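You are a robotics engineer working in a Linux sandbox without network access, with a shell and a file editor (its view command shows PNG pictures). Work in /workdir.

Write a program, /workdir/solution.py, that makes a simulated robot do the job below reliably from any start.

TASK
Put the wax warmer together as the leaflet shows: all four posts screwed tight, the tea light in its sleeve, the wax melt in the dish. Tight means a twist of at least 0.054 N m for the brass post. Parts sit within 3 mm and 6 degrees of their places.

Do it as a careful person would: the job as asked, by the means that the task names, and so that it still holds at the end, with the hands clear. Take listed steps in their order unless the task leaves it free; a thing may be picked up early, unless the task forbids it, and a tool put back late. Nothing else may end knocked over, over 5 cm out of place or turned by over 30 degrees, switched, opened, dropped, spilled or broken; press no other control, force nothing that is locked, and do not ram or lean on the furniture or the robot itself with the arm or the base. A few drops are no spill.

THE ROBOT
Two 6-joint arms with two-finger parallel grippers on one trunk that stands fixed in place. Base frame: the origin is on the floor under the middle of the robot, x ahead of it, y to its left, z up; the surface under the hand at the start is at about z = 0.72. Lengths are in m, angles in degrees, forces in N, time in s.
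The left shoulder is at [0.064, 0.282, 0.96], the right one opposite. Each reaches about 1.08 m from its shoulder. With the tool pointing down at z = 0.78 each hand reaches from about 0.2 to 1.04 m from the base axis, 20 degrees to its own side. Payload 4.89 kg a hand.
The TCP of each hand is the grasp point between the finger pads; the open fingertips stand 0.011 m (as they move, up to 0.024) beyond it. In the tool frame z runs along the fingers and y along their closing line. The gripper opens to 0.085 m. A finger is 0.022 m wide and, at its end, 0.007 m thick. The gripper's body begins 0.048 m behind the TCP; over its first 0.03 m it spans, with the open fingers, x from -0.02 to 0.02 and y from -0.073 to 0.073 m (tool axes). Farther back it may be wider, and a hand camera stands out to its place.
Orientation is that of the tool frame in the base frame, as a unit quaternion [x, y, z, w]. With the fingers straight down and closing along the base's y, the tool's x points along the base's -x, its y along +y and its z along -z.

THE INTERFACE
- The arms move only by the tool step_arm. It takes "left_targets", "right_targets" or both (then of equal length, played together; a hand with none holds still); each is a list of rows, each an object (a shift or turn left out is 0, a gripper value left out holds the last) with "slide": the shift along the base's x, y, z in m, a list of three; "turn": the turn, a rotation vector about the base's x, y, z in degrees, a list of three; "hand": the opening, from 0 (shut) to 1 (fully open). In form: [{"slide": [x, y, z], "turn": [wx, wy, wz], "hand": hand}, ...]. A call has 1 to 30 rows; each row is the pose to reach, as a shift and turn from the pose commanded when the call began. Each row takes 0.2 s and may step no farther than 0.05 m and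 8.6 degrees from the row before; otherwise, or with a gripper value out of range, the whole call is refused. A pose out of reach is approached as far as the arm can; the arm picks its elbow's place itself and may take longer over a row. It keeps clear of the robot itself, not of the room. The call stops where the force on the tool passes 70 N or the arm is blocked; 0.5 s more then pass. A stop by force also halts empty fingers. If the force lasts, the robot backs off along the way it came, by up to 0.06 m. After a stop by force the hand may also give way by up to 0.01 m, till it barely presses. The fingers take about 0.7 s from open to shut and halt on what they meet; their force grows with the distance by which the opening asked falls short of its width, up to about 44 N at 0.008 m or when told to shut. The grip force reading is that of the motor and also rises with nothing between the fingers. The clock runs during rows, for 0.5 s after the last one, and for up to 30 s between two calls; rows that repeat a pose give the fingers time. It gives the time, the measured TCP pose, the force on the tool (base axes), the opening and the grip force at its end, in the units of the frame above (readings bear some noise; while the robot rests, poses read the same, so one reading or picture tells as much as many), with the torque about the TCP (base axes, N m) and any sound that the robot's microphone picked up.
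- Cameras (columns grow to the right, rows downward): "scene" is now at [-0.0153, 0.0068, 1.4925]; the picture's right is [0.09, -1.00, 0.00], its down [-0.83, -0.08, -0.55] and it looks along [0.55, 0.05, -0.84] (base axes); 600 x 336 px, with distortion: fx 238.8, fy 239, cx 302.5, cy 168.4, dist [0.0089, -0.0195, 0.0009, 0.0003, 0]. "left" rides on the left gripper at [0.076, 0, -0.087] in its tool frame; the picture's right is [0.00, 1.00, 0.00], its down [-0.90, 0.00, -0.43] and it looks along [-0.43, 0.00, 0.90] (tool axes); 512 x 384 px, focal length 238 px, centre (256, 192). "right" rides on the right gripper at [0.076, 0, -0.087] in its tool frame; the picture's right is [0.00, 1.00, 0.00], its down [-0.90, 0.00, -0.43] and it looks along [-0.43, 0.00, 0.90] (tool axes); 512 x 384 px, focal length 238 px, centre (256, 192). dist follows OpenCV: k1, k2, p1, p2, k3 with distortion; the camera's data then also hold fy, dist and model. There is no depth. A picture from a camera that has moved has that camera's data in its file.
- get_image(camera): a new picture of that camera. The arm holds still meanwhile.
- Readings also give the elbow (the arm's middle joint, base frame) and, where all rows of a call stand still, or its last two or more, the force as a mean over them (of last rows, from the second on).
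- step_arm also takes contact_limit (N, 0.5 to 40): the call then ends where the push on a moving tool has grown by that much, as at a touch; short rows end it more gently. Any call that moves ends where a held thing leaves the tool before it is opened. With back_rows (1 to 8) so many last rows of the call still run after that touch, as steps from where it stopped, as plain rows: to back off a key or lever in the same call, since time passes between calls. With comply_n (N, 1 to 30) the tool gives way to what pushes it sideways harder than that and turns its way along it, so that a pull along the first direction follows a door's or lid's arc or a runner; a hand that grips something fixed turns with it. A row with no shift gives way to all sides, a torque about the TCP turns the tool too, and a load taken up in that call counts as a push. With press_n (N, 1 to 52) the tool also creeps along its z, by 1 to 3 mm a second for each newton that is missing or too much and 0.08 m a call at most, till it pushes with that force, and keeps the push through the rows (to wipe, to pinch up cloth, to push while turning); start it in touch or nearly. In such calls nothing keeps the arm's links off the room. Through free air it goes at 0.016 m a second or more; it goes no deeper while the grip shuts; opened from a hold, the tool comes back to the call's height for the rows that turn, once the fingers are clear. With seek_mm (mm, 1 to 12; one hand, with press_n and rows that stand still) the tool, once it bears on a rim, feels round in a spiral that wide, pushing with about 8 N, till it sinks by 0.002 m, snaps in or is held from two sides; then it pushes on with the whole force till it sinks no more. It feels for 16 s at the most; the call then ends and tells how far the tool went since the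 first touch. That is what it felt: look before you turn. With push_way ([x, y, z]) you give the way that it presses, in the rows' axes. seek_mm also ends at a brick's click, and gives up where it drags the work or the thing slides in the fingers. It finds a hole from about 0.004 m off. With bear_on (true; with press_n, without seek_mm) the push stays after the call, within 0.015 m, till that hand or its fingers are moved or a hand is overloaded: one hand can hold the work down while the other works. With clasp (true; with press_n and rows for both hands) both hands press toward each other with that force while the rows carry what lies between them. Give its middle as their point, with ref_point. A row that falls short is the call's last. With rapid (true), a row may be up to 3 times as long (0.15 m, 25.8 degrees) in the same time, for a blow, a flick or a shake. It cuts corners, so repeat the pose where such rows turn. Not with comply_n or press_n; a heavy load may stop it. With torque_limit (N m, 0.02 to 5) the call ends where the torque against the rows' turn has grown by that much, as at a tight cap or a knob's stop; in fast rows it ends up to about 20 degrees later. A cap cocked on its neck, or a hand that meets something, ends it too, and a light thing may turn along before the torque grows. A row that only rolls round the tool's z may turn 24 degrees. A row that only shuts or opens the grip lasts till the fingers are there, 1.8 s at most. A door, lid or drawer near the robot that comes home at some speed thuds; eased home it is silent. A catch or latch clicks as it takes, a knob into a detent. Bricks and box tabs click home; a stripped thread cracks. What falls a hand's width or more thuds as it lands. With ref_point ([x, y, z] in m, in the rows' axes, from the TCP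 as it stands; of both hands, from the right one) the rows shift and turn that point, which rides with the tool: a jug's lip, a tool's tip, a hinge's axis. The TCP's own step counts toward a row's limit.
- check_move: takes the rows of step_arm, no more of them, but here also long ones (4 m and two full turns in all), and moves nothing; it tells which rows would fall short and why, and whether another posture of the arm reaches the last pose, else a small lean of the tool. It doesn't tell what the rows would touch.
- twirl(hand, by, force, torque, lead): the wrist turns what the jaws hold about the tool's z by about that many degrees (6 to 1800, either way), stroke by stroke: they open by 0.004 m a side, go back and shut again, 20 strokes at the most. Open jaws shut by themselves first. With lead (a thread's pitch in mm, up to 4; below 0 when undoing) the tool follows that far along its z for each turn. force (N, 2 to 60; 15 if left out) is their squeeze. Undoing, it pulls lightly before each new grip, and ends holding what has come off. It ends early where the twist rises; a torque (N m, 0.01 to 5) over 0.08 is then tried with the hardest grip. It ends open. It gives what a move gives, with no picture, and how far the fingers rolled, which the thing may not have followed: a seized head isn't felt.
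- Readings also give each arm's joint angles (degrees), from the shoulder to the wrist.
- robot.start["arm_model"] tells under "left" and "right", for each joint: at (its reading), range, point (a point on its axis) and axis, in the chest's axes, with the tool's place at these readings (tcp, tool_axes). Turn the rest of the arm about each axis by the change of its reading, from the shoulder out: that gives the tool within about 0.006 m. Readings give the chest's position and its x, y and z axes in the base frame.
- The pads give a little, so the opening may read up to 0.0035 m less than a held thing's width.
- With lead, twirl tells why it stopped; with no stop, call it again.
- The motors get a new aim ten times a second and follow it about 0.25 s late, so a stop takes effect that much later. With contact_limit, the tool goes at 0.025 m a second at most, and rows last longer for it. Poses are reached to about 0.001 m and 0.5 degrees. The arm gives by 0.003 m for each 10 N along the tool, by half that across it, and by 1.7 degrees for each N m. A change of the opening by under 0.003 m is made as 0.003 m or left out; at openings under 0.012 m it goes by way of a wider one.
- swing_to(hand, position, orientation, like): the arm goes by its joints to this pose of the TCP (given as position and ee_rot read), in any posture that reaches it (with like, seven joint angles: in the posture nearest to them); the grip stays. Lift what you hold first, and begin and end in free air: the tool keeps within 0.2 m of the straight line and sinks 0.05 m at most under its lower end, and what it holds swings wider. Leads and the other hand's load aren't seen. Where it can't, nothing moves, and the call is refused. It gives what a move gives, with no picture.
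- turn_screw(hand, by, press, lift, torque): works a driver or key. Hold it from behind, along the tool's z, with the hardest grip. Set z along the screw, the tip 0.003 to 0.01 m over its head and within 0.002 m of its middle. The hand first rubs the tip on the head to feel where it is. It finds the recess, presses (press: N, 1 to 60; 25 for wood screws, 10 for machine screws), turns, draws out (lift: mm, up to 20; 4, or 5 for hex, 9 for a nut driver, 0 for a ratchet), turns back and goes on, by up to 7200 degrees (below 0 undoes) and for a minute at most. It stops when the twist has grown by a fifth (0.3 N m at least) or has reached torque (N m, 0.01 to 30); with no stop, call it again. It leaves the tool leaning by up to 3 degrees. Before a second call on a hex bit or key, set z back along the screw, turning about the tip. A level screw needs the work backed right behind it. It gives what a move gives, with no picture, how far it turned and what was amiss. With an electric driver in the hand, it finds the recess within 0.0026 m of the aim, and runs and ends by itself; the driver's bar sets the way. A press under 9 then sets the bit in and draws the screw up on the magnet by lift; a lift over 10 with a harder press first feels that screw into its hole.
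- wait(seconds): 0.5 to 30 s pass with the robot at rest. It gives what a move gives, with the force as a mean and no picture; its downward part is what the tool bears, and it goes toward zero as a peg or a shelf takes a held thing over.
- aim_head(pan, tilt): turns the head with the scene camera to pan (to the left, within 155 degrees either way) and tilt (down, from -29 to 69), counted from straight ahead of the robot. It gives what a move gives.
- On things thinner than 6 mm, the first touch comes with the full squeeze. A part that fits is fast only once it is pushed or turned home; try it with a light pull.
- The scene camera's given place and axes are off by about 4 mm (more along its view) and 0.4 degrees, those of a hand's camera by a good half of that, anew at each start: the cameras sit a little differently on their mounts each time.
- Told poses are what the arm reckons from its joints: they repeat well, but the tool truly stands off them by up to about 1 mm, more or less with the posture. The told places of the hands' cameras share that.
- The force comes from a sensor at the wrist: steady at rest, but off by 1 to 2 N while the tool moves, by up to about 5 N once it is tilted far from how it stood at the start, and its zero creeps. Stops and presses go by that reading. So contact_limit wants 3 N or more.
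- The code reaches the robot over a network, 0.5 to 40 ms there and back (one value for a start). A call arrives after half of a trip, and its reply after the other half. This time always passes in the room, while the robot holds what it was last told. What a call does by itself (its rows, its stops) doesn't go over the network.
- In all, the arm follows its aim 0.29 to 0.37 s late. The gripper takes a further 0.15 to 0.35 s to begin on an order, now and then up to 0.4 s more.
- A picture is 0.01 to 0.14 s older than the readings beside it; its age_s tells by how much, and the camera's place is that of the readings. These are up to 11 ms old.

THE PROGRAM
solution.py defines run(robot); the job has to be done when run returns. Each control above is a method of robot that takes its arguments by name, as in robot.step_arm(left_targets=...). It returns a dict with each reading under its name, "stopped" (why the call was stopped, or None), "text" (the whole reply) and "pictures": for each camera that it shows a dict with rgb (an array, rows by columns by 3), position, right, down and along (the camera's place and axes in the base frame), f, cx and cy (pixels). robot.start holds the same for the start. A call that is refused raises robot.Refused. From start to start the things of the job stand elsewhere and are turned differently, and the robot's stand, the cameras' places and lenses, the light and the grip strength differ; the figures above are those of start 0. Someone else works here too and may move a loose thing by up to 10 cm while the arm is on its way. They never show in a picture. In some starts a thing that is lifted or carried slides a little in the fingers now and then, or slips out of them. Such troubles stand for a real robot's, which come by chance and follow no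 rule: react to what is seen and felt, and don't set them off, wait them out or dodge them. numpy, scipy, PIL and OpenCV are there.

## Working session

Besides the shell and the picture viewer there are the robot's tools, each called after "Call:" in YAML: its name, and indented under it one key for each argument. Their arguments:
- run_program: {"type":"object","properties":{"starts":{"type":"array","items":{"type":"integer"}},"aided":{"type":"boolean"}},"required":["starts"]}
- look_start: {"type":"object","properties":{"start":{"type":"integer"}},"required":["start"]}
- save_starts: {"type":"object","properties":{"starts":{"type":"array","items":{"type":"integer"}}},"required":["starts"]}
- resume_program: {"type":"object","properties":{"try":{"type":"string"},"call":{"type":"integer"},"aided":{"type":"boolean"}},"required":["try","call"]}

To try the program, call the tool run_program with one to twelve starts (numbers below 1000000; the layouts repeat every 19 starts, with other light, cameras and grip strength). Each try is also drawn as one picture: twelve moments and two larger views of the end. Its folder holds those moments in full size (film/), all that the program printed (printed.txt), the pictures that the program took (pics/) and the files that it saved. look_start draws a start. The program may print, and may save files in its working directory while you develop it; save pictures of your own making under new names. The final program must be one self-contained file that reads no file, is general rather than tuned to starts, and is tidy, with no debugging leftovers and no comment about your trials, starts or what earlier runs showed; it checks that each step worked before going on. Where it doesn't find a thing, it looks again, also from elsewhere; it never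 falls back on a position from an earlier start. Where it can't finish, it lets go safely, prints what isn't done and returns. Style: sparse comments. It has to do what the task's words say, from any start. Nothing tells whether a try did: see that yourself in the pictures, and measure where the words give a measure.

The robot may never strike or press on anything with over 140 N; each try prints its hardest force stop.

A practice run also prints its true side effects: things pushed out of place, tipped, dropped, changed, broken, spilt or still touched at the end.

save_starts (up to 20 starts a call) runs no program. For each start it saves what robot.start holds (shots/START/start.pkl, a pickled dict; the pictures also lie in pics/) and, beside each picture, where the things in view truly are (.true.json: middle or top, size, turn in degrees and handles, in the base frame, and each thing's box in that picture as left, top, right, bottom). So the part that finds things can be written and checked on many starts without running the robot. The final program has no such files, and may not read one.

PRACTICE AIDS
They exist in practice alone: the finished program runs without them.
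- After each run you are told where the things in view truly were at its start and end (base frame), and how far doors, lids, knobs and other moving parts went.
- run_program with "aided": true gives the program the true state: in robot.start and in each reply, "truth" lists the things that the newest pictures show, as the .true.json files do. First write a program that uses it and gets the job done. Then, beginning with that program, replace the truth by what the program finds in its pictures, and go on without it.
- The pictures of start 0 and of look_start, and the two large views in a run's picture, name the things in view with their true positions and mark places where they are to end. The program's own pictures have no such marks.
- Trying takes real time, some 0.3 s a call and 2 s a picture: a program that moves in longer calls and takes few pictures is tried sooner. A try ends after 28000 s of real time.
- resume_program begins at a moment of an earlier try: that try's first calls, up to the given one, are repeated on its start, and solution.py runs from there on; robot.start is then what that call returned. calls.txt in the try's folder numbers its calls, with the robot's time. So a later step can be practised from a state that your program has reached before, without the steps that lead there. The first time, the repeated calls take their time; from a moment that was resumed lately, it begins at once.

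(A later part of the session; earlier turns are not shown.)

```bash
cd /workdir; cat dev/p3_arm.py; cat dev/wrap.py
```

```text
# ---------------------------------------------------------------- moving

class Obstacles:
    """Boxes (middle, axes, half sizes) and upright cylinders (x, y, radius, top) over the bench."""

    def __init__(self, floor, boxes=(), cylinders=()):
        self.floor, self.boxes, self.cylinders = floor, list(boxes), list(cylinders)

    def distance(self, points):
        nearest = np.ones(points.shape[:-1])
        for middle, axes, half in self.boxes:
            out = np.abs((points - middle) @ axes) - half
            nearest = np.minimum(nearest, np.linalg.norm(np.maximum(out, 0), axis=-1) + np.minimum(out.max(-1), 0))
        for x, y, radius, top in self.cylinders:
            side, over = np.hypot(points[..., 0] - x, points[..., 1] - y) - radius, points[..., 2] - top
            outside = np.hypot(np.maximum(side, 0), np.maximum(over, 0))
            nearest = np.minimum(nearest, outside + np.minimum(np.maximum(side, over), 0))
        return nearest


def tip_reach(width):
    """How far the fingertips stand beyond the TCP at this opening."""
    return np.sqrt(0.057 ** 2 - (width / 2 - 0.005) ** 2) - 0.033


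def hand_spheres(width):
    """Spheres (x, y, z, radius) in the tool frame; the first twelve are the fingers."""
    tip, half = tip_reach(width), width / 2
    pairs = [(x, s) for x in (-1, 1) for s in (-1, 1)]
    spheres = [(0.007 * x, s * (half + 0.004), tip - 0.004, 0.0045) for x, s in pairs]
    spheres += [(0.005 * x, s * (half + 0.007), tip - back, 0.008) for x, s in pairs for back in (0.015, 0.029)]
    knee, hip = np.array([half + 0.024, tip - 0.049]), np.array([0.053 + 0.1 * width, -0.064 - 0.25 * width])
    for y, z in (knee, (knee + hip) / 2, hip, (half + 0.004, tip - 0.048)):
        spheres += [(0.009 * x, s * y, z, 0.012) for x, s in pairs]
    spheres += [(0, y, -0.073, 0.025) for y in (-0.02, 0.02)]
    spheres += [(0, 0, z, 0.041) for z in (-0.118, -0.15, -0.18, -0.21)] + [(0, 0, -0.255, 0.052)]
    spheres += [(x, y, -0.098, 0.018) for x in (0.087, -0.042) for y in (-0.012, 0.012)] + [(0.056, 0, -0.113, 0.012)]
    return np.array(spheres)


class Arm:
    UPPER, FORE, ASIDE, WRIST, TOOL = 0.425, 0.392, 0.134, 0.1, 0.242

    def __init__(self, robot, name):
        self.robot, self.name, self.state = robot, name, robot.start
        self.side = 1 if name == 'right' else -1
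        self.root = np.array([0.06, -0.42 * self.side, 0.96])
        self.load = np.zeros((0, 4))

    def call(self, control, **arguments):
        self.state = getattr(self.robot, control)(**arguments)
        return self.state

    def rows(self, rows, **options):
        return self.call('step_arm', **{self.name + '_targets': rows}, **options)

    def reading(self, name):
        return self.state[f'{self.name}_{name}']

    @property
    def position(self):
        return np.array(self.reading('position'), float)

    @property
    def axes(self):
        return Rotation.from_quat(self.reading('ee_rot')).as_matrix()

    @property
    def width(self):
        return self.reading('gripper_width')

    def posture(self, positions, axes):
        """For each pose: reach to spare, swing and roll angles, and points along the arm."""
        tool = axes[:, :, 2]
        wrist = positions - self.TOOL * tool
        out = wrist - self.root
        span = np.maximum(np.hypot(out[:, 0], out[:, 1]), self.ASIDE + 1e-6)
        swing = bearing(out) - self.side * np.arcsin(self.ASIDE / span)
        ahead, left = way(swing), way(swing + np.pi / 2)
        link = unit(np.cross(tool, left))
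        bend = wrist - self.WRIST * link
        far, high = ((bend - self.root) * ahead).sum(1), bend[:, 2] - self.root[2]
        stretch = np.hypot(far, high)
        lift = np.arctan2(high, far) + np.arccos(
            np.clip((self.UPPER ** 2 + stretch ** 2 - self.FORE ** 2) / (2 * self.UPPER * stretch), -1, 1))
        elbow = self.root + self.UPPER * (np.cos(lift)[:, None] * ahead + np.sin(lift)[:, None] * UP)
        roll = np.arctan2((np.cross(-axes[:, :, 0], link) * tool).sum(1), (-axes[:, :, 0] * link).sum(1))
        spare = np.minimum(self.UPPER + self.FORE - 0.006 - stretch, np.minimum(span - 0.2, stretch - 0.2))
        spare = np.minimum(spare, (rad(168) - np.abs(roll)) * 0.1)
        end = bend - self.side * self.ASIDE * left
        points = [elbow + (end - elbow) * t for t in np.linspace(0, 1, 9)]
        points += [end + (bend - end) * t for t in (-0.1, 0.5, 1.0)] + [bend - 0.02 * link, (bend + wrist) / 2]
        return spare, swing, roll, np.stack(points, 1)

    def clearance(self, obstacles, positions, axes, width, load=None):
        """Free space round arm, hand and load at each pose; -1 where the pose is out of reach."""
        positions, axes = np.reshape(positions, (-1, 3)), np.reshape(axes, (-1, 3, 3))
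        spare, _, _, links = self.posture(positions, axes)
        hand = hand_spheres(width)
        spheres = np.vstack([hand, self.load if load is None else load])
        points = np.concatenate([positions[:, None] + np.einsum('nij,mj->nmi', axes, spheres[:, :3]), links], 1)
        radii = np.concatenate([spheres[:, 3], np.full(links.shape[1], 0.052)])
        may_go_low = np.zeros(len(radii))
        may_go_low[:12] = may_go_low[len(hand):len(spheres)] = 0.03
        free = np.minimum(obstacles.distance(points), points[..., 2] - obstacles.floor + may_go_low) - radii
        return np.where(spare > 0, free.min(1), -1.0)

    def unfold(self, position, axes):
        """A pose as position, lean and heading, the heading counted so that the wrist stays within its turn."""
        tool = axes[:, 2]
        lean = unit(np.cross(-UP, tool)) * np.arccos(np.clip(-tool[2], -1, 1))
        _, swing, roll, _ = self.posture(position[None], axes[None])
        near = swing[0] + roll[0]
        return np.r_[position, lean[:2], near + wrap(bearing(-(turn(-lean) @ axes)[:, 0]) - near)]

    @staticmethod
    def between(start, end, step, angle):
        change = end - start
        swing = np.hypot(change[3], change[4]) + abs(change[5]) / (1 if np.abs(change[:5]).max() > 0.004 else 2)
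        count = int(max(1, np.ceil(np.linalg.norm(change[:3]) / step), np.ceil(swing / angle)))
        path = start + change * np.linspace(0, 1, count + 1)[:, None]
        zero = np.zeros(len(path))
        return path[:, :3], turn(np.c_[path[:, 3:5], zero]) @ turn(np.c_[zero, zero, path[:, 5]]) @ DOWN

    def route(self, obstacles, position, axes, width, margin=0.015):
        """Waypoints of a free path; near its ends it may be as tight as they are."""
        start, goal = self.unfold(self.position, self.axes), self.unfold(position, axes)
        ends = self.clearance(obstacles, [self.position, position], [self.axes, axes], width)
        if ends[1] < -0.5:
            raise Trouble('a place is out of reach')

        def free(a, b):
            positions, frames = self.between(a, b, 0.012, rad(6))
            need = margin
            for end, room in zip((start, goal), ends):
                need = np.minimum(need, room - 0.002 + 0.2 * np.linalg.norm(positions - end[:3], axis=1))
            return (self.clearance(obstacles, positions, frames, width) >= np.maximum(need, -0.5))[1:].all()

        random = np.random.default_rng(0)
        options = [[]]
        for rise in (0.02, 0.05, 0.09):
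            high = max(start[2], goal[2]) + rise
            options.append([np.r_[end[:2], high, end[3:]] for end in (start, goal)])
        for spread in np.linspace(0.3, 2.0, 400):
            shares = np.sort(random.uniform(size=random.integers(1, 4)))
            jitter = spread * random.normal(size=(len(shares), 6)) * [0.06, 0.06, 0.04, 0.2, 0.2, 0.4]
            jitter[:, 2] = np.abs(jitter[:, 2])
            options.append(list(start + shares[:, None] * (goal - start) + jitter))
        for vias in options:
            stops = [start, *vias, goal]
            if all(free(a, b) for a, b in zip(stops, stops[1:])):
                return stops
        raise Trouble('no free path')

    def follow(self, stops, step=0.03, hand=None, **options):
        """Runs through the waypoints; gives the reason of a stop, if any."""
        legs = [self.between(a, b, step, rad(8)) for a, b in zip(stops, stops[1:])]
        poses = [pose for positions, frames in legs for pose in zip(positions[1:], frames[1:])]
        poses += [poses[-1]] * 2
        origin, frame = legs[0][0][0], legs[0][1][0]
        while poses:
            rows = []
            while poses and len(rows) < 30:
                twist = Rotation.from_matrix(poses[0][1] @ frame.T).as_rotvec(degrees=True)
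                if np.linalg.norm(twist) > 160:
                    break
                last = poses.pop(0)
                rows.append({'slide': (last[0] - origin).tolist(), 'turn': twist.tolist()})
            if hand is not None:
                rows[0]['hand'] = min(1.0, hand / 0.085)
            origin, frame = last
            if self.rows(rows, **options)['stopped']:
                return self.state['stopped']
        return None

    def line(self, position, axes=None, **options):
        axes = self.axes if axes is None else axes
        return self.follow([self.unfold(self.position, self.axes), self.unfold(position, axes)], **options)

    def travel(self, obstacles, position, axes, hand=None):
        stops = self.route(obstacles, position, axes, max(self.width, hand or 0))
        if self.follow(stops, step=0.025 if len(self.load) else 0.04, hand=hand):
            raise Trouble(self.state['stopped'])

    def settle(self, position, axes):
        for _ in range(3):
            off = Rotation.from_matrix(axes @ self.axes.T).magnitude()
            if np.linalg.norm(position - self.position) < 0.00035 and off < rad(0.3):
                break
            self.line(position, axes, step=0.01)

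    def touch(self, position, axes=None, step=0.0015, force=4):
        """Creeps toward the position; tells whether something was met."""
        return bool(self.line(position, axes, step=step, contact_limit=force))

    def open(self, width):
        self.rows([{'hand': min(1.0, width / 0.085)}])

    def close(self):
        self.rows([{'hand': 0.0}])
        return self.width


# ---- dev wrapper
import pickle, traceback, sys
_LOG = []
_N = {'tea light': 'tea light', 'sleeve': 'amber glass sleeve', 'top ring': 'top ring', 'dish': 'melt dish', 'wax melt': 'wax melt', 'base': 'warmer base', 'post': 'brass post'}
np.set_printoptions(precision=1, suppress=True, linewidth=220)
class _D: n = 0; truth = []; job = None; last = {}
def log(*a):
    t = _D.job.arm.state['t'] if _D.job else 0
    with open('log.txt', 'a') as f: f.write('%6.1f ' % t + ' '.join(str(x) for x in a) + '\n')
_print = print
def print(*a):
    log('PRINT', *a); _print(*a)
class _R:
    def __init__(s, r): s.r = r; s.start = r.start; s.Refused = r.Refused; s.calls = 0
    def __getattr__(s, k):
        def f(**a):
            r = getattr(s.r, k)(**a); s.calls += 1
            if k == 'get_image':
                cam = a['camera']; q = dict(r['pictures'][cam]); q['truth'] = _D.truth = r.get('truth', []); j = _D.job
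                q['state'] = {x: v for x, v in j.arm.state.items() if x not in ('pictures', 'arm_model', 'truth')}
                q['rgb'] = cv2.imencode('.png', q['rgb'])[1]; q['lens'] = j.lens; q['job'] = _dump(j)
                tag = 'scene' if cam == 'scene' else '_'.join(fr.name for fr in traceback.extract_stack()[-5:-2] if fr.name not in ('w', 'f', '<lambda>', 'look', 'persist'))
                pickle.dump(q, open('%03d_%s.pkl' % (_D.n, tag), 'wb')); log('pic', _D.n, tag, 'call', s.calls); _D.n += 1
                for t in _D.truth:
                    if t['name'] in _N.values() and t['name'] != 'brass post' or 'leaflet' in t['name']:
                        o = _D.last.get(t['name'])
                        if o and gap(o['centre'], t['centre']) > 0.006: log('   truth moved', t['name'], o['centre'], t['centre'], o.get('yaw'), t.get('yaw'), 'tilt', t.get('tilt'))
                        _D.last[t['name']] = t
                    elif t['name'] == 'brass post' and t.get('tilt', 0) > 4: log('   truth post', t['centre'], t['tilt'])
            elif r.get('stopped') and 'contact_limit' not in a and 'torque_limit' not in a: log('STOP', r['stopped'], 'call', s.calls)
            return r
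        return f
def _dump(j):
    T = lambda t: t and (t.position, t.axes, t.support)
    b = j.bench
    return dict(floor=b.floor, rack=T(b.rack), leaflet=T(b.leaflet), base=T(b.base), stock=list(b.stock), posts=dict(b.posts), loose={k: T(v) for k, v in b.loose.items()}, fitted=list(b.fitted), held=T(j.held))
def _err(t):
    if not isinstance(t, Thing): return t
    c = [x for x in _D.truth if x['name'] in _N.values()]
    s = 's%.2f %s' % (t.support, np.round(t.position * 1000, 1))
    if c:
        x = min(c, key=lambda x: gap(x['centre'], t.position) + (1 if (x['name'] == 'warmer base') != (len(t.model.shape) > 8) else 0))
        s += ' %s err %s yaw %.0f' % (x['name'], (t.position - x['centre'])[:2] * 1000, np.degrees(wrap(t.yaw - rad(x['yaw'] + 45), QUARTER)))
    return s
def _trace(cls, name, after):
    f = getattr(cls, name)
    def w(s, *a, **k):
        r = f(s, *a, **k); log(name, after(s, a, r)); return r
    setattr(cls, name, w)
_fit = fit
def fit(*a, **k):
    r = _fit(*a, **k)
    if sys._getframe(1).f_code.co_name != 'guesses': log('     fit', _err(r))
    return r
_trace(Job, 'find_rack', lambda s, a, r: (s.bench.rack.position * 1000, round(s.bench.rack.support, 2), s.bench.leaflet.position * 1000, round(np.degrees(s.bench.leaflet.yaw)), round(s.bench.leaflet.support, 2),
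       [(np.r_[t['centre'][:2], 0] - 0.094 * way(rad(t['yaw'] + 90)), t['yaw'] + 90) for t in _D.truth if t['name'] == 'wax warmer leaflet' and 0]))
_trace(Job, 'calibrate', lambda s, a, r: ((s.lens[0] - [0.076, 0, -0.087]) * 1000, round(s.bench.floor, 4)))
_trace(Job, 'survey', lambda s, a, r: '; '.join(k + ' ' + _err(v) for k, v in s.bench.loose.items()))
_trace(Job, 'best', lambda s, a, r: 'room %.3f tool %s heading %.0f' % (r[1], np.round(np.array(a[2][r[0]])[:, 2] * 10), np.degrees(bearing(-np.array(a[2][r[0]])[:, 0]))))
_trace(Arm, 'touch', lambda s, a, r: (r, (s.position - a[0]) * 1000, s.reading('ft_force'), s.width))
_trace(Arm, 'close', lambda s, a, r: (r, s.reading('finger_force')))
_trace(Job, 'twist', lambda s, a, r: round(r, 3))
_trace(Job, 'pick', lambda s, a, r: a[0]); _trace(Job, 'place', lambda s, a, r: a); _trace(Job, 'set_down', lambda s, a, r: a)
_rows = Arm.rows
def _rows2(s, rows, **k):
    r = _rows(s, rows, **k)
    if 'press_n' in k: log('   turn', len(rows), rows[-1]['turn'][2], bool(r['stopped']), 'h %.0f' % np.degrees(s.unfold(s.position, s.axes)[5]), 'M', s.reading('moment')[2], 'z %.4f' % s.position[2], s.reading('ft_force'))
    return r
Arm.rows = _rows2
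_init = Job.__init__
def _init2(s, robot): _init(s, robot); _D.job = s
Job.__init__ = _init2
_run = run
def run(robot):
    try: _run(_R(robot))
    except Exception: log(traceback.format_exc()); _print(traceback.format_exc()[-200:])
```

```bash
cd /workdir; cat dev/p4_job.py
```

```text
# ---------------------------------------------------------------- the bench

# The fixed surroundings, as boxes (middle, half sizes) from the rack, which is screwed to the bench.
SURROUNDINGS = [((0.0, 0.0, 0.0), (0.016, 0.096, RACK_TOP)),
                ((0.0, 0.462, 0.28), (0.23, 0.3, 1.0)),
                ((-0.28, 0.457, -0.21), (0.06, 0.3, 0.5)),
                ((0.35, 0.0, 0.28), (0.1, 2.0, 1.0)),
                ((0.016, -0.72, 0.0), (0.06, 0.1, 0.08)),
                ((-0.17, -0.74, 0.0), (0.085, 0.1, 0.045)),
                ((-0.215, -0.6, 0.0), (0.026, 0.036, 0.033))]
BENCH_TOP = (-0.315, 0.2), (-0.66, 0.13)


class Bench:
    """What is known of the room and of the state of the work."""

    def __init__(self):
        self.floor = BENCH
        self.rack = self.leaflet = self.base = None
        self.stock = list(range(len(SLOTS)))
        self.posts = {}
        self.loose = {}
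        self.fitted = []
        self.letdowns = []

    def places(self, step, inset=0.0):
        xs, ys = (np.arange(low + inset, high - inset, step) for low, high in BENCH_TOP)
        return lattice(self.rack.position[0] + xs, self.rack.position[1] + ys, self.floor)

    def filled_rack(self):
        shape = [(x, y, 0.0063, RACK_TOP, RACK_TOP) for x, y, _ in SLOTS]
        for slot in self.stock:
            shape += post_shape(*SLOTS[slot], hidden=RACK_TOP - SLOTS[slot, 2])
        return replace(self.rack, model=MODELS['rack']._replace(shape=shape))

    def warmer(self):
        """The base with all that has been put on it."""
        model = MODELS['top ring' if 'top ring' in self.fitted else 'base']
        lift = PARTS['top ring'].seat * ('top ring' in self.fitted) * UP
        shape = list(MODELS['base'].shape)
        for hole, (x, y, z) in enumerate(HOLES):
            if hole in self.posts:
                shape += post_shape(x, y, self.posts[hole])
            else:
                shape += [(x, y, radius, z + 0.0002, z + 0.0002) for radius in (0.0025, 0.005)]
        for name in self.fitted:
            seat = PARTS[name].seat
            shape += [(x, y, radius, bottom + seat, top + seat) for x, y, radius, bottom, top in MODELS[name].shape]
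        return replace(self.base, model=Model(shape, CLAY, circle(0.045, 0.018, 16) + lift, model.around[:12] + lift))

    def seat(self, name, hole=None):
        place = HOLES[hole] * [1, 1, 0] if name == 'post' else np.zeros(3)
        return Thing(MODELS[name], self.base.at(place + PARTS[name].seat * UP), self.base.axes)

    def obstacles(self, skip=None):
        boxes, cylinders = [], []
        if self.rack:
            boxes += [(self.rack.position + middle, np.eye(3), np.array(half)) for middle, half in SURROUNDINGS]
            cylinders += [(*self.rack.at(SLOTS[slot])[:2], POST_RADIUS, self.floor + SLOTS[slot, 2] + POST_LENGTH)
                          for slot in self.stock]
        if self.leaflet:
            boxes.append((self.leaflet.at(SHEET @ [0.02, 0, 0.144]), self.leaflet.axes @ SHEET, np.array([0.02, 0.21, 0.144])))
        for name, thing in self.loose.items():
            if name != skip:
                part = PARTS[name]
                half = np.array([part.radius, part.radius, part.height / 2])
                if thing.upright:
                    cylinders.append((*thing.position[:2], part.radius, thing.position[2] + part.height))
                else:
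                    boxes.append((thing.at(half * UP), thing.axes, half))
        if self.base:
            cylinders += [(*self.base.at(HOLES[hole])[:2], POST_RADIUS, self.floor + foot + POST_LENGTH)
                          for hole, foot in self.posts.items()]
            if skip != 'base':
                cylinders.append((*self.base.position[:2], BASE_RADIUS, self.floor + BASE_TOP))
                cylinders += [(*self.base.position[:2], PARTS[name].radius, self.floor + PARTS[name].seat + PARTS[name].height)
                              for name in self.fitted]
        return Obstacles(self.floor, boxes, cylinders)

    def mask(self, view, warmer=True):
        """Leaves out of a picture what could be taken for a loose part."""
        view.hide(self.leaflet.at(lattice(0, [-0.21, 0.21], [0, 0.3]) @ SHEET.T))
        view.hide(self.rack.at(lattice([-0.018, 0.018], [-0.1, 0.1], [0, RACK_TOP])))
        standing = [self.filled_rack()] + ([self.warmer()] if warmer and self.base else [])
        for thing in standing:
            for x, y, radius, bottom, top in thing.model.shape:
                view.hide(thing.at(np.vstack([circle(radius + 0.002, z) for z in (bottom, top + 0.003)]) + [x, y, 0]))
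        return view


# ---------------------------------------------------------------- the job

SEEN = 0.45
HOVER = 0.055
TRIES = 6


class Job:
    def __init__(self, robot):
        self.robot, self.arm, self.bench = robot, Arm(robot, 'right'), Bench()
        self.lens = np.array([0.076, 0.0, -0.087]), self.arm.axes.T @ camera_pose(robot.start['pictures']['right'])[1]
        self.held = None

    # -- looking

    def look(self):
        arm = self.arm
        picture = self.robot.get_image(camera='right')['pictures']['right']
        spheres = hand_spheres(arm.width)
        spheres = spheres[spheres[:, 2] > -0.09]
        blockers = np.c_[arm.position + spheres[:, :3] @ arm.axes.T, 1.3 * spheres[:, 3]]
        return View(picture, (arm.position + arm.axes @ self.lens[0], arm.axes @ self.lens[1]), blockers)

    def scene(self):
        return View(self.robot.get_image(camera='scene')['pictures']['scene'])

    def overviews(self):
        """Pictures of the bench from one high place after another."""
        for x, y, heading in ((-0.13, -0.22, 0), (-0.1, -0.08, 30), (-0.08, -0.42, -10), (-0.2, -0.25, 0), (-0.05, -0.2, 70)):
            try:
                self.arm.travel(self.bench.obstacles(), self.bench.rack.at([x, y, 0.3]), aim(rad(heading)), hand=0.085)
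            except Trouble:
                continue
            yield self.look()

    def find_rack(self):
        """Finds the rack and the leaflet behind it."""
        bench, first = self.bench, View(self.robot.start['pictures']['scene'])
        places = lattice(np.arange(0.45, 0.95, 0.005), np.arange(-0.1, 0.5, 0.005), BENCH)
        for y, pitch in ((0.02, 25), (0.06, 10), (-0.05, 35)):
            self.arm.travel(bench.obstacles(), np.array([0.49, y, 1.06]), aim(0, rad(pitch)))
            view = self.look()
            for guess in spot([first, view], MODELS['rack'], places, count=3):
                bench.rack = guess
                bench.rack = fit([view], view.scan(bench.filled_rack(), 0.025))
                if bench.rack.support > 0.35:
                    sheet = MODELS['leaflet']
                    places = bench.rack.position + lattice(np.arange(0.02, 0.12, 0.003), np.arange(-0.32, -0.06, 0.003), 0)
                    turns = [(spin(angle), sheet.face.mean(0)[2]) for angle in rad(np.arange(-8.0, 8.5))]
                    for bench.leaflet in spot([first, view], sheet, places + sheet.face.mean(0) * [1, 1, 0], turns, 1):
                        return
            bench.rack = None
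        raise Trouble('the rack or the leaflet is not to be seen')

    def guesses(self, name, view):
        """Where the thing may stand on the bench, the likeliest place first."""
        bench, found = self.bench, []
        turns = rad(np.arange(-45, 45, 9.0)) if name in ('base', 'top ring') else (0.0,)
        for guess in spot([view], MODELS[name], bench.places(0.004), count=3):
            thing = fit([view], view.scan(guess, 0.012, turns))
            thing.support *= guess.support * 0.4 ** sum(gap(place, thing.position) < 0.02 for place in bench.letdowns)
            if all(other == name or gap(known.position, thing.position) > 0.025 or known.support < thing.support
                   for other, known in bench.loose.items()):
                found.append(thing)
        return sorted(found, key=lambda thing: -thing.support)

    def survey(self, view):
        """Notes where the loose parts stand."""
        bench = self.bench
        bench.mask(view)
        for name in reversed(PARTS):
            if name != 'post' and name not in bench.fitted:
                for guess in self.guesses(name, view)[:1]:
                    if guess.support > 0.2:
                        bench.loose[name] = guess

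    def locate(self, name):
        seen = []
        for view in self.overviews():
            self.survey(view)
            seen = sorted(seen + self.guesses(name, view), key=lambda thing: -thing.support)
            if seen and seen[0].support > 0.2:
                break
        if not seen:
            raise Trouble(f'the {name} is not to be seen')
        self.bench.loose[name] = seen[0]
        return seen[0]

    def sight(self, thing, cover=(), turns=(0.0,)):
        """The thing as a close picture shows it at or about its last place; None if it is not there."""
        view = self.look()
        found = fit([view], view.scan(thing, 0.015, turns, cover), cover=cover)
        if found.support < SEEN:
            places = thing.position * [1, 1, 0] + lattice(*[np.arange(-0.13, 0.13, 0.004)] * 2, thing.position[2])
            for guess in spot([view], thing.model, places, count=2):
                turns = rad(np.arange(0, 360, 4.0)) if len(turns) > 1 else turns
                found = fit([view], view.scan(guess, 0.012, turns, cover), cover=cover)
                if found.support > SEEN + 0.05:
                    return found
            return None
        return found

    def sight_warmer(self):
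        """Brings the base's place up to date; tells whether it was still where the arm took it to be."""
        bench, arm, before = self.bench, self.arm, self.bench.base
        cover = [self.carried()] if self.held else []
        for x, y in ((0, 0), (0.05, 0), (-0.03, 0.08), (-0.03, -0.08), (-0.1, 0)):
            if x or y:
                arm.travel(bench.obstacles(), before.position + [x, y, 0.2], aim(bearing(before.position - arm.root)))
                cover = [self.carried()] if self.held else []
            found = self.sight(bench.warmer(), cover, rad([-4, -2, 0, 2, 4]))
            if found:
                bench.base = found
                return not (x or y) and gap(found.position, before.position) < 0.01 and abs(wrap(found.yaw - before.yaw)) < 0.2
        raise Trouble('the base is not to be seen')

    def calibrate(self):
        """Finds the base, and from four views of it the camera's true seat on the hand and the bench's height."""
        bench, arm = self.bench, self.arm
        for view in self.overviews():
            bench.base = None
            self.survey(view)
            for guess in self.guesses('base', view)[:1]:
                bench.base, sightings = guess, []
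                for roll, pitch, height in ((0, -25, 0.09), (-100, 0, 0.08), (0, 30, 0.07), (100, 0, 0.08)) * 3:
                    heading = bearing(bench.base.position - arm.root) + rad(roll)
                    arm.travel(bench.obstacles(), bench.base.position + height * UP, aim(heading, rad(pitch)))
                    view = self.look()
                    found = fit([view], view.scan(bench.warmer(), 0.015, rad(np.arange(-45, 45, 3.0))), rise=0.005)
                    if found.support < SEEN:
                        break
                    bench.base = replace(found, position=np.r_[found.position[:2], bench.floor])
                    sightings = sightings[-3:] + [(view, found)]
                    if len(sightings) == 4:
                        mount, base, misfit = calibrate(sightings)
                        if misfit < 3:
                            self.lens = self.lens[0] + self.lens[1] @ mount[:3], self.lens[1] @ turn(mount[3:])
                            bench.base, bench.floor = base, base.position[2]
                            bench.rack.position[2] = bench.floor
                            return
        raise Trouble('the base is not to be seen')

    # -- handling

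    def carried(self):
        """The held thing, in the base frame."""
        arm = self.arm
        return Thing(self.held.model, arm.position + arm.axes @ self.held.position, arm.axes @ self.held.axes)

    def check_hold(self, name):
        if self.arm.width < PARTS[name].grip - 0.005:
            raise Trouble(f'the {name} has left the fingers')

    def best(self, obstacles, positions, axes, costs, width, heights, need=-0.015):
        """Which of the poses is cheapest, given enough room at these heights over it; also that room."""
        arm, positions, axes = self.arm, np.array(positions), np.array(axes)
        room = np.min([arm.clearance(obstacles, positions + height * UP, axes, width, load=np.zeros((0, 4)))
                       for height in heights], axis=0)
        merit = 30 * np.minimum(room, 0.04) + 70 * np.minimum(room, 0.025) + 200 * np.minimum(room, 0.006) - 0.1 * np.abs(arm.posture(positions, axes)[2])
        choice = int(np.argmax(merit - costs))
        if room[choice] < need:
            raise Trouble('there is no room for the hand')
        return choice, room[choice]

    def plan_grasp(self, name, thing):
        """The thing, turned to suit the grasp; the grasp in its frame; and the opening to go in with."""
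        part, ring = PARTS[name], name == 'top ring'
        pitches = [0] if ring else range(30, 70, 5) if name == 'post' else [0, 15, 25, 35, 40, 45, 50, -15, -25, -35, -45]
        options, costs = [], []
        for pitch in pitches:
            axes = aim(QUARTER / 2, rad(pitch))
            position = (part.tips + 0.008) * UP + (0.008 - tip_reach(part.grip)) * axes[:, 2] + 0.0364 * ring * axes[:, 1]
            for angle in np.arange(0, 360, 90 if ring else 5):
                turned = replace(thing, axes=thing.axes @ spin(rad(angle)))
                frame = turned.axes @ axes
                lowest = (turned.at(position) + tip_reach(part.grip) * frame[:, 2])[2] - 0.011 * abs(frame[2, 0])
                lift = max(0.0, self.bench.floor + 0.0012 - lowest)
                options.append((turned, position + lift * turned.axes[2], axes))
                costs.append(0.04 * abs(pitch) + 2 * (pitch != 0) + 100 * lift + 0.1 * (3 - np.trace(frame.T @ self.arm.axes)))
        poses = [turned.at(position) for turned, position, _ in options], [turned.axes @ axes for turned, _, axes in options]
        for spare, need in ((0.016 if ring or name == 'post' else 0.022, -0.5), (0.009, -0.015)):
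            choice, room = self.best(self.bench.obstacles(name), *poses, np.array(costs), part.grip + spare, (0, 0.025, HOVER), need)
            if room > 0.01:
                break
        return *options[choice], part.grip + spare

    def pick(self, name, thing, sight):
        """Takes the thing up; sight tells where a close picture shows it."""
        arm, bench, part = self.arm, self.bench, PARTS[name]
        for _ in range(4):
            thing, position, axes, width = self.plan_grasp(name, thing)
            arm.travel(bench.obstacles(), thing.at(position) + HOVER * UP, thing.axes @ axes, hand=width)
            planned, thing = thing, sight(thing)
            if thing is None:
                bench.letdowns.append(planned.position)
                raise Trouble(f'the {name} is not where it seemed to be')
            bench.loose[name] = thing
            if gap(planned.position, thing.position) < 0.008 and np.trace(planned.axes.T @ thing.axes) > 2.98:
                break
        else:
            raise Trouble(f'the {name} does not stay in one place')
        goal, frame = thing.at(position), thing.axes @ axes
        arm.line(goal + 0.04 * UP, frame)
        arm.settle(goal + 0.04 * UP, frame)
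        if arm.touch(goal, frame, step=0.005, force=6):
            raise Trouble(f'the fingers met something on their way round the {name}')
        arm.settle(goal, frame)
        if abs(arm.close() - part.grip) > 0.004:
            raise Trouble(f'the fingers did not close on the {name}')
        foot = (thing.position - arm.position) @ arm.axes
        self.held = Thing(thing.model, np.r_[foot[0], -position @ axes[:, 1], foot[2]], arm.axes.T @ thing.axes)
        rings = [circle(max(0.0, part.radius - 0.007), z, 12 if part.radius > 0.01 else 1)
                 for z in np.linspace(0.007, part.height - 0.007, 1 + int(part.height / 0.014))]
        arm.load = np.pad(self.held.at(np.vstack(rings)), ((0, 0), (0, 1)), constant_values=0.008)
        del bench.loose[name]
        arm.line(arm.position + 0.045 * UP, frame, step=0.012)
        self.check_hold(name)

    def pose_for(self, position, axes):
        """The tool's pose that puts the held thing there."""
        frame = axes @ self.held.axes.T
        return position - frame @ self.held.position, frame

    def release(self, name, rise):
        arm = self.arm
        arm.open(PARTS[name].grip + (0.018 if name == 'post' else 0.008))
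        self.held, arm.load = None, arm.load[:0]
        arm.line(arm.position + rise * UP, step=0.015)

    def set_down(self, name):
        """Puts the held thing on a free, handy spot of the bench: a post on its side, anything else upright."""
        arm, bench, part = self.arm, self.bench, PARTS[name]
        obstacles, now = bench.obstacles(), self.carried()
        places = bench.places(0.025, inset=0.07)
        places = places[(places[:, 0] < bench.rack.position[0] - 0.04)]
        room = obstacles.distance(places + 0.005 * UP)
        places = places[room >= min(0.09, np.quantile(room, 0.9))]
        attitude, shift = np.eye(3), np.zeros(3)
        if name == 'post':
            attitude, shift = spin(QUARTER / 2) @ turn([0, QUARTER, 0]) @ spin(-QUARTER / 2), np.array([0, 0, part.radius])
        options = [(place + shift, spin(angle) @ attitude) for place in places for angle in rad(np.arange(0, 360, 20.0))]
        poses = [self.pose_for(*option) for option in options]
        costs = [5 * gap(place, now.position) + 2 * gap(place, arm.root) + 0.2 * (3 - np.trace(frame.T @ arm.axes))
                 for (place, _), (_, frame) in zip(options, poses)]
        choice, _ = self.best(obstacles, *zip(*poses), np.array(costs), part.grip + 0.01, (0.01, HOVER))
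        position, axes = poses[choice]
        arm.travel(obstacles, position + 0.03 * UP, axes)
        self.check_hold(name)
        arm.touch(position - 0.006 * UP, axes, step=0.002)
        self.release(name, HOVER)
        bench.loose[name] = Thing(MODELS[name], *options[choice])

    def feel_in(self, name, position, axes):
        """Lowers the held thing into its seat, which lies lower than the rim round it."""
        arm, rim = self.arm, PARTS[name].rim
        around = bearing(axes[:, 1])
        shifts = [np.zeros(3), 0.0032 * way(around), np.zeros(3), *(0.0018 * way(around + QUARTER + k * np.pi / 3) for k in (0, 3, 1, 4, 2, 5))]
        level, start = rim, 0.018
        for shift in shifts:
            arm.settle(position + shift + start * UP, axes)
            met = arm.touch(position + shift - 0.005 * UP, axes)
            self.check_hold(name)
            if not met:
                raise Trouble(f'the {name} met nothing')
            height = arm.position[2] - position[2]
            level = max(level, height)
            if height < level - rim / 2 or name == 'wax melt':
                return
            start = height + rim + 0.003
            arm.line(np.r_[arm.position[:2], position[2] + start], axes, step=0.006)
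        raise Trouble(f'the {name} does not go in')

    def place(self, name, hole=None):
        arm, bench, part = self.arm, self.bench, PARTS[name]
        above = 0.03 if name == 'post' else max(0.103 - part.seat, 0.008) + 0.025
        angles = rad(np.arange(0, 360, 10.0 if name == 'post' else 90.0))
        for _ in range(4):
            seat = bench.seat(name, hole)
            poses = [self.pose_for(seat.position, seat.axes @ spin(angle)) for angle in angles]
            costs = [0.2 * (3 - np.trace(frame.T @ arm.axes)) for _, frame in poses]
            choice, _ = self.best(bench.obstacles('base'), *zip(*poses), np.array(costs), part.grip + 0.01, (0, above))
            position, axes = poses[choice]
            arm.travel(bench.obstacles(), position + above * UP - 0.8 * part.radius * unit(axes[:, 0] * [1, 1, 0]), axes)
            self.check_hold(name)
            if self.sight_warmer():
                break
        else:
            raise Trouble('the base does not stay in one place')
        seat = bench.seat(name, hole)
        position, axes = self.pose_for(seat.position, seat.axes @ spin(angles[choice]))
        arm.line(position + above * UP, axes, step=0.015)
        arm.settle(position + above * UP, axes)
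        if arm.touch(position + (0.018 + part.rim) * UP, axes, step=0.005, force=5):
            self.check_hold(name)
        self.feel_in(name, position, axes)
        self.release(name, 0.045 if name == 'post' else above + 0.02)

    # -- the posts

    def sight_slot(self, post):
        """The post that stands in the rack where this one is taken to be."""
        bench, view = self.bench, self.look()
        slot = int(np.argmin(np.linalg.norm(bench.rack.at(SLOTS) - post.position, axis=1)))
        rack = bench.filled_rack()
        rack.model.shape.extend(post_shape(*SLOTS[slot], hidden=RACK_TOP - SLOTS[slot, 2]))
        rack = fit([view], view.scan(rack, 0.012))
        if rack.support < SEEN:
            return None
        bench.rack = rack
        return replace(post, position=rack.at(SLOTS[slot]))

    def set_post(self):
        arm, bench = self.arm, self.bench
        if not self.held:
            if len(bench.stock) + len(bench.posts) < len(HOLES):
                raise Trouble('a post is lost')
            slot = bench.stock.pop(0)
            bench.loose['post'] = Thing(MODELS['post'], bench.rack.at(SLOTS[slot]), np.eye(3))
            self.pick('post', bench.loose['post'], self.sight_slot)
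        hole = max(set(range(len(HOLES))) - set(bench.posts), key=lambda k: bench.base.at(HOLES[k]) @ arm.axes[:, 2])
        self.place('post', hole)
        bench.posts[hole] = PARTS['post'].seat
        return hole

    def twist(self):
        """The twist on the tool against tightening, as a mean of readings."""
        return np.mean([self.arm.call('wait', seconds=0.5)[self.arm.name + '_moment'][2] for _ in range(5)])

    def tighten(self, hole):
        arm, bench = self.arm, self.bench
        rolls = rad(np.arange(162, -163, -9.0))
        for _ in range(4):
            grasp = bench.seat('post', hole).position + (SHOULDER - 0.024 + tip_reach(0.012)) * UP
            headings = arm.posture(grasp[None], aim(0)[None])[1][0] + rolls
            foot = bench.posts.pop(hole)
            room = arm.clearance(bench.obstacles(), [grasp] * len(rolls), [aim(heading) for heading in headings], 0.022)
            bench.posts[hole] = foot
            free = max(np.split(np.arange(len(rolls)), np.flatnonzero(room < 0.006)), key=len)
            free = free[room[free] >= 0.006]
            if len(free) < 10:
                raise Trouble('there is no room to turn the post')
            first, last = headings[free[0]], headings[free[-1]]
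            arm.travel(bench.obstacles(), grasp + 0.04 * UP, aim(first), hand=0.03)
            if self.sight_warmer():
                break
        else:
            raise Trouble('the base does not stay in one place')
        grasp = bench.seat('post', hole).position + (SHOULDER - 0.024 + tip_reach(0.012)) * UP
        arm.settle(grasp + 0.04 * UP, aim(first))
        if arm.touch(grasp, aim(first), step=0.005, force=6):
            raise Trouble('the fingers met something on their way round the post')
        arm.settle(grasp, aim(first))
        self.screw(first, last)
        bench.posts[hole] = BASE_TOP - STUD
        arm.open(0.03)
        arm.line(arm.position + 0.05 * UP)

    def screw(self, first, last):
        """Turns the post between the fingers in, stroke by stroke from the first heading to the last."""
        arm, zero, turned = self.arm, self.twist(), 0.0

        def heading():
            return np.degrees(arm.unfold(arm.position, arm.axes)[5])

        def grip(need):
            if heading() - np.degrees(last) < need:
                arm.open(0.022)
                back = np.degrees(first) - heading()
                arm.rows([{'turn': [0, 0, angle]} for angle in [*np.linspace(0, back, int(back / 23) + 2)[1:], back]])
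            if arm.width > 0.016 and abs(arm.close() - PARTS['post'].grip) > 0.004:
                raise Trouble('the fingers did not close on the post')

        for _ in range(40):
            grip(50)
            before, (step, limit) = heading(), (23, 0.07) if turned < 1150 else (11, 0.05)
            angles = np.arange(step, before - np.degrees(last) + 3, step)
            stopped = arm.rows([{'turn': [0, 0, -angle]} for angle in angles], torque_limit=limit, press_n=5)['stopped']
            turned += before - heading()
            if stopped or turned > 1600:
                grip(35)
                twists = []
                for _ in range(10):
                    arm.rows([{'turn': [0, 0, -3]}] * 2, press_n=6)
                    twists.append(arm.reading('moment')[2] - zero)
                    if len(twists) > 2 and not 0.025 < np.mean(twists[-3:]) < 1.7 * TIGHT:
                        break
                if self.twist() - zero > 1.15 * TIGHT:
                    return
            if turned > 2600:
                break
        raise Trouble('the post does not come tight')

    # -- the other parts

    def sight_part(self, name):
        turns = rad(np.arange(-45, 45, 3.0)) if name == 'top ring' else (0.0,)
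        return lambda thing: self.sight(thing, [self.bench.warmer()], turns)

    def on_warmer(self, name):
        """The part as it is seen on the warmer, or None."""
        arm, bench = self.arm, self.bench
        for _ in range(3):
            heading = bearing(-arm.axes[:, 0])
            arm.travel(bench.obstacles(), bench.base.position + 0.17 * UP + 0.01 * way(heading), aim(heading), hand=0.085)
            view, seat = self.look(), bench.seat(name)
            found = fit([view], view.scan(seat, 0.02))
            warmer = fit([view], view.scan(bench.warmer(), 0.005, cover=[found]), cover=[found])
            if warmer.support > 0.3:
                bench.base = warmer
                return found if found.support > SEEN else None
            self.sight_warmer()
        return None

    def fit_part(self, name):
        bench, placed = self.bench, False
        while True:
            if not self.held:
                found = None if name in bench.loose else self.on_warmer(name)
                if found and gap(found.position, bench.base.position) < 0.0025:
                    bench.fitted.append(name)
                    return
                if placed:
                    raise Trouble(f'the {name} is not in its seat')
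                self.pick(name, found or self.locate(name), self.sight_part(name))
            if self.held.axes[2, 2] > -0.99:
                self.set_down(name)
            else:
                self.place(name)
                placed = True

    def regroup(self, name):
        """Gets the hand clear after a trouble."""
        arm = self.arm
        if self.held and arm.width < PARTS[name].grip - 0.005:
            self.held, arm.load = None, arm.load[:0]
        if not self.held:
            arm.open(arm.width + 0.012)
        arm.line(np.r_[arm.position[:2], max(arm.position[2], self.bench.floor + 0.14)], step=0.015)

    def persist(self, name, step, *arguments):
        for tried in range(1, TRIES + 1):
            try:
                return step(*arguments)
            except Trouble as trouble:
                print(f'{name}: {trouble}')
                self.regroup(name)
        raise Trouble(f'gave up on the {name}')


def run(robot):
    job = Job(robot)
    try:
        Arm(robot, 'left').line(np.array([0.22, 0.22, 1.08]), aim(0), step=0.04)
        job.find_rack()
        job.calibrate()
        for _ in HOLES:
            job.persist('post', job.tighten, job.persist('post', job.set_post))
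        for name in list(PARTS)[1:]:
            job.persist(name, job.fit_part, name)
        print('The wax warmer is assembled.')
    except (Trouble, robot.Refused) as trouble:
        print(f'Not done: {trouble}')
```

```bash
cd /workdir; cat dev/lib.py; cat dev/ins.py dev/tw.py dev/pk.py; ls runs; ls runs/015_start19 | head -50; nproc; free -g
```

```text
import sys,glob,os,pickle
D='/workdir/dev/'
for f in ('p1_core.py','p2_see.py','p3_arm.py'): exec(compile(open(D+f).read(),f,'exec'))
np.set_printoptions(precision=2,suppress=True,linewidth=200)
def load(f):
    q=pickle.load(open(f,'rb')); q['rgb']=cv2.imdecode(q['rgb'],1); return q
def blockers(q):
    st=q['state']; A=Rotation.from_quat(st['right_ee_rot']).as_matrix(); S=hand_spheres(st['right_gripper_width'])
    S=S[S[:,2]>-0.09]
    return np.c_[st['right_position']+S[:,:3]@A.T,S[:,3]*1.3]
def view(f,mount=np.zeros(6)):
    q=load(f)
    if 'scene' in f: v=View(q)
    else:
        st=q['state']; A=Rotation.from_quat(st['right_ee_rot']).as_matrix(); C=A@M0
        v=View(q,(st['right_position']+A@[0.076,0,-0.087]+C@mount[:3],C@turn(mount[3:])),blockers(q))
    v.q=q; v.f=f; return v
M0=Rotation.from_matrix([[0,-0.9023,-0.4312],[1,0,0],[0,-0.4312,0.9023]]).as_matrix()
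def tr(v,n): 
    return [t for t in v.q['truth'] if t['name']==n]
def draw(v,things,cover=(),s=3,h=80,txt=''):
    im=cv2.resize(v.q['rgb'][...,::-1],None,fx=s,fy=s,interpolation=cv2.INTER_CUBIC).copy()
    for t in things:
        P,px,n=v.outline(t,cover)
        for p in px: cv2.circle(im,tuple(int(x) for x in ((p+.5)*s-.5)*16),12,(0,255,0),-1,cv2.LINE_AA,4)
    c=v.project(things[0].at([0,0,0.02]))*s
    im=cv2.getRectSubPix(im,(2*h*s,2*h*s),(float(np.clip(c[0],0,im.shape[1])),float(np.clip(c[1],0,im.shape[0]))))[::-1,::-1].copy()
    cv2.putText(im,txt,(3,14),0,0.45,(0,255,255),1); return im
def sheet(ims,cols,out='/tmp/a.png'):
    ims=list(ims)
    while len(ims)%cols: ims.append(ims[0]*0)
    cv2.imwrite(out,np.vstack([np.hstack(ims[i:i+cols]) for i in range(0,len(ims),cols)]))
Hs=HOLES
def base_shape(): return MODELS['base']._replace(shape=MODELS['base'].shape+[(*h[:2],r,0.0202,0.0202) for h in Hs for r in (0.0025,0.005)])
def mount_of(R,show=False):
    vs=[view(f) for f in sorted(glob.glob(f'runs/{R}/*cal.pkl'))]
    b=tr(vs[0],'warmer base')[0]
    T=Thing(base_shape(),np.r_[b['centre'][:2],0.72],spin(rad(b['yaw']+45)))
    S=[(v,fit([v],v.scan(T,0.01,rad([-2,0,2])),0.005)) for v in vs]
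    m,B,e=calibrate(S)
    if show:
        print(R,m[:3]*1000,np.degrees(m[3:]),(B.position-T.position)*1000,e)
        for v in vs:
            v=view(v.f,m); t=fit([v],B,0.005); print('    ',(t.position-B.position)*1000)
    return m
RUNS=('010_start0','012_start3','012_start11','012_start16')
RK={'010_start0':(0.59,0.337),'012_start3':(0.64,0.287),'012_start11':(0.64,0.387),'012_start16':(0.69,0.287)}
ZB={'010_start0':-1.07,'012_start3':-.76,'012_start11':-.59,'012_start16':-.97}
def post(x,y,z,lo=0): return [(x,y,0.006,z+max(lo,0.008),z+0.081),(x,y,0.003,z+0.081,z+0.087)]
import json
def shot(s,cam):
    d=pickle.load(open(f'/workdir/shots/{s}/start.pkl','rb')); q=dict(d['pictures'][cam]); q['truth']=json.load(open(f'/workdir/shots/{s}/pics/000_{cam}.true.json'))['things']
    B=np.zeros((0,4))
    if cam!='scene':
        A=Rotation.from_quat(d[cam+'_ee_rot']).as_matrix(); S=hand_spheres(0.085); S=S[S[:,2]>-0.09]; B=np.c_[d[cam+'_position']+S[:,:3]@A.T,S[:,3]*1.3]
    v=View(q,None,B); v.q=q; v.f=f'{s}{cam}'; return v
def truths(s):
    T={}
    for c in ('scene','left','right'):
        for x in json.load(open(f'/workdir/shots/{s}/pics/000_{c}.true.json'))['things']:
            if x['name']=='brass post': T.setdefault('posts',set()).add(tuple(x['centre']))
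            else: T.setdefault(x['name'],x)
    T['posts']=sorted(T['posts'],key=lambda p:p[1]); return T
exec(compile(open(D+'p4_job.py').read(),'p4_job.py','exec'))
TN={'tea light':'tea light','sleeve':'amber glass sleeve','top ring':'top ring','dish':'melt dish','wax melt':'wax melt','base':'warmer base','post':'brass post'}
def jview(f):
    """view + bench from a picture saved by wrap.py"""
    q=load(f); st=q['state']
    if 'scene' in f: v=View(q)
    else:
        A=Rotation.from_quat(st['right_ee_rot']).as_matrix(); v=View(q,(st['right_position']+A@q['lens'][0],A@q['lens'][1]),blockers(q))
    v.q=q; v.f=f; j=q['job']; b=Bench(); T=lambda n,t: t and Thing(MODELS[n],*t)
    b.floor=j['floor']; b.rack=T('rack',j['rack']); b.leaflet=T('leaflet',j['leaflet']); b.base=T('base',j['base']); b.stock=j['stock']; b.posts=j['posts']; b.fitted=j['fitted']
    b.loose={k:T(k,t) for k,t in j['loose'].items()}
    return v,b
def true_bench(s):
    T=truths(s); b=Bench(); rk=np.r_[(np.array(T['posts'][-1])-[0,0.072,0])[:2],0.72]; b.rack=Thing(MODELS['rack'],rk,np.eye(3))
    L=T.get('wax warmer leaflet') or {7:dict(centre=[0.936,-0.066],yaw=-93),8:dict(centre=[0.84,0.05],yaw=-90)}[s]
    b.leaflet=Thing(MODELS['leaflet'],np.r_[L['centre'][:2],0.72]-0.094*way(rad(L['yaw']+90)),spin(rad(L['yaw']+90)))
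    th=lambda n: Thing(MODELS[n],np.r_[T[TN[n]]['centre'][:2],0.72],spin(rad(T[TN[n]]['yaw']+45)))
    b.base=th('base'); b.loose={n:th(n) for n in list(PARTS)[1:]}
    return b
import re,sys
for d in sys.argv[1:]:
    o=d.split('start')[1]+': '; on=False; err=''
    for l in open(d+'/log.txt'):
        m=re.search(r' pick (.*)',l)
        if m: on=True; o+=m[1][:2]+':'
        m=re.search(r'touch \((\w+), array\(\[(.*?)\]\)',l)
        if m and on and m[1]=='True': o+='%.0f '%(float(m[2].split(',')[2])-5)
        if re.search(r' (place|set_down) \(',l): on=False; o+='| '
        if 'STOP' in l: o+='<STOP@%s>'%l.split()[0]
        if 'PRINT' in l and 'lost' not in l: o+='<%s@%s> '%(' '.join(l.split()[-2:]),l.split()[0].split('.')[0])
    print(o[:420])
import re,sys,glob
for d in sys.argv[1:]:
    out=[];cur=None
    for l in open(d+'/log.txt'):
        if ' place (' in l and 'post' in l: cur=dict(z=None,s='',n=0,tot=0,h=None); out.append(cur)
        if cur is None: continue
        m=re.search(r'twist (\S+)',l)
        if m:
            if cur['z'] is None: cur['z']=float(m[1])
            elif cur['n']<3: cur['s']+=' [%.0f]'%((float(m[1])-cur['z'])*1000)
        m=re.search(r'close \((\S+), (\S+)\)',l)
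        if m and cur['z'] is not None and 'F' not in cur: cur['F']=m[2]
        m=re.search(r'turn (\d+) (\S+) (\w+) h (\S+) M (\S+)',l)
        if m and cur['z'] is not None:
            if abs(float(m[2]))>5:
                if m[3]=='True': cur['n']+=1
                if cur['n']<3: cur['s']+=' S%s'%m[4] if m[3]=='True' else '.'
            elif cur['n']<3: cur['s']+=' %.0f'%((float(m[5])-cur['z'])*100)
    for c in out[:4]: print(d[-2:],c.get('F'),c['z'],c['s'][:110])
import sys,pickle,cv2,numpy as np
def load(f):
    q=pickle.load(open(f,'rb')); q['rgb']=cv2.imdecode(q['rgb'],1); return q
if __name__=='__main__':
    out,cols,sc=sys.argv[1],int(sys.argv[2]),float(sys.argv[3]); ims=[]
    for f in sys.argv[4:]:
        im=load(f)['rgb'][::-1,::-1,::-1].copy(); im=cv2.resize(im,None,fx=sc,fy=sc,interpolation=cv2.INTER_CUBIC)
        cv2.putText(im,f.split('/')[-1][:-4],(5,18),0,0.55,(0,255,255),1); ims.append(im)
    while len(ims)%cols: ims.append(ims[0]*0)
    cv2.imwrite(out,np.vstack([np.hstack(ims[i:i+cols]) for i in range(0,len(ims),cols)]))
002_start0
003_start0
004_start0
005_start0
006_start0
007_start0
008_start0
009_start0
010_start0
011_start0
012_start11
012_start16
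012_start3
013_start11
014_start0
014_start18
014_start7
015_start19
015_start20
015_start21
015_start22
015_start23
015_start24
015_start25
015_start26
015_start27
015_start28
015_start29
015_start30
000_run_find_rack.pkl
001_calibrate_overviews.pkl
002_run_calibrate.pkl
003_run_calibrate.pkl
004_run_calibrate.pkl
005_run_calibrate.pkl
006_pick_sight_slot.pkl
007_place_sight_warmer_sight.pkl
008_tighten_sight_warmer_sight.pkl
009_pick_sight_slot.pkl
010_place_sight_warmer_sight.pkl
011_place_sight_warmer_sight.pkl
012_place_sight_warmer_sight.pkl
013_place_sight_warmer_sight.pkl
014_place_sight_warmer_sight.pkl
015_tighten_sight_warmer_sight.pkl
016_pick_sight_slot.pkl
calls.txt
film
film.png
log.txt
pics
printed.txt
solution.py
2
               total        used        free      shared  buff/cache   available
Mem:               3           0           3           0           0           3
Swap:              0           0           0
```

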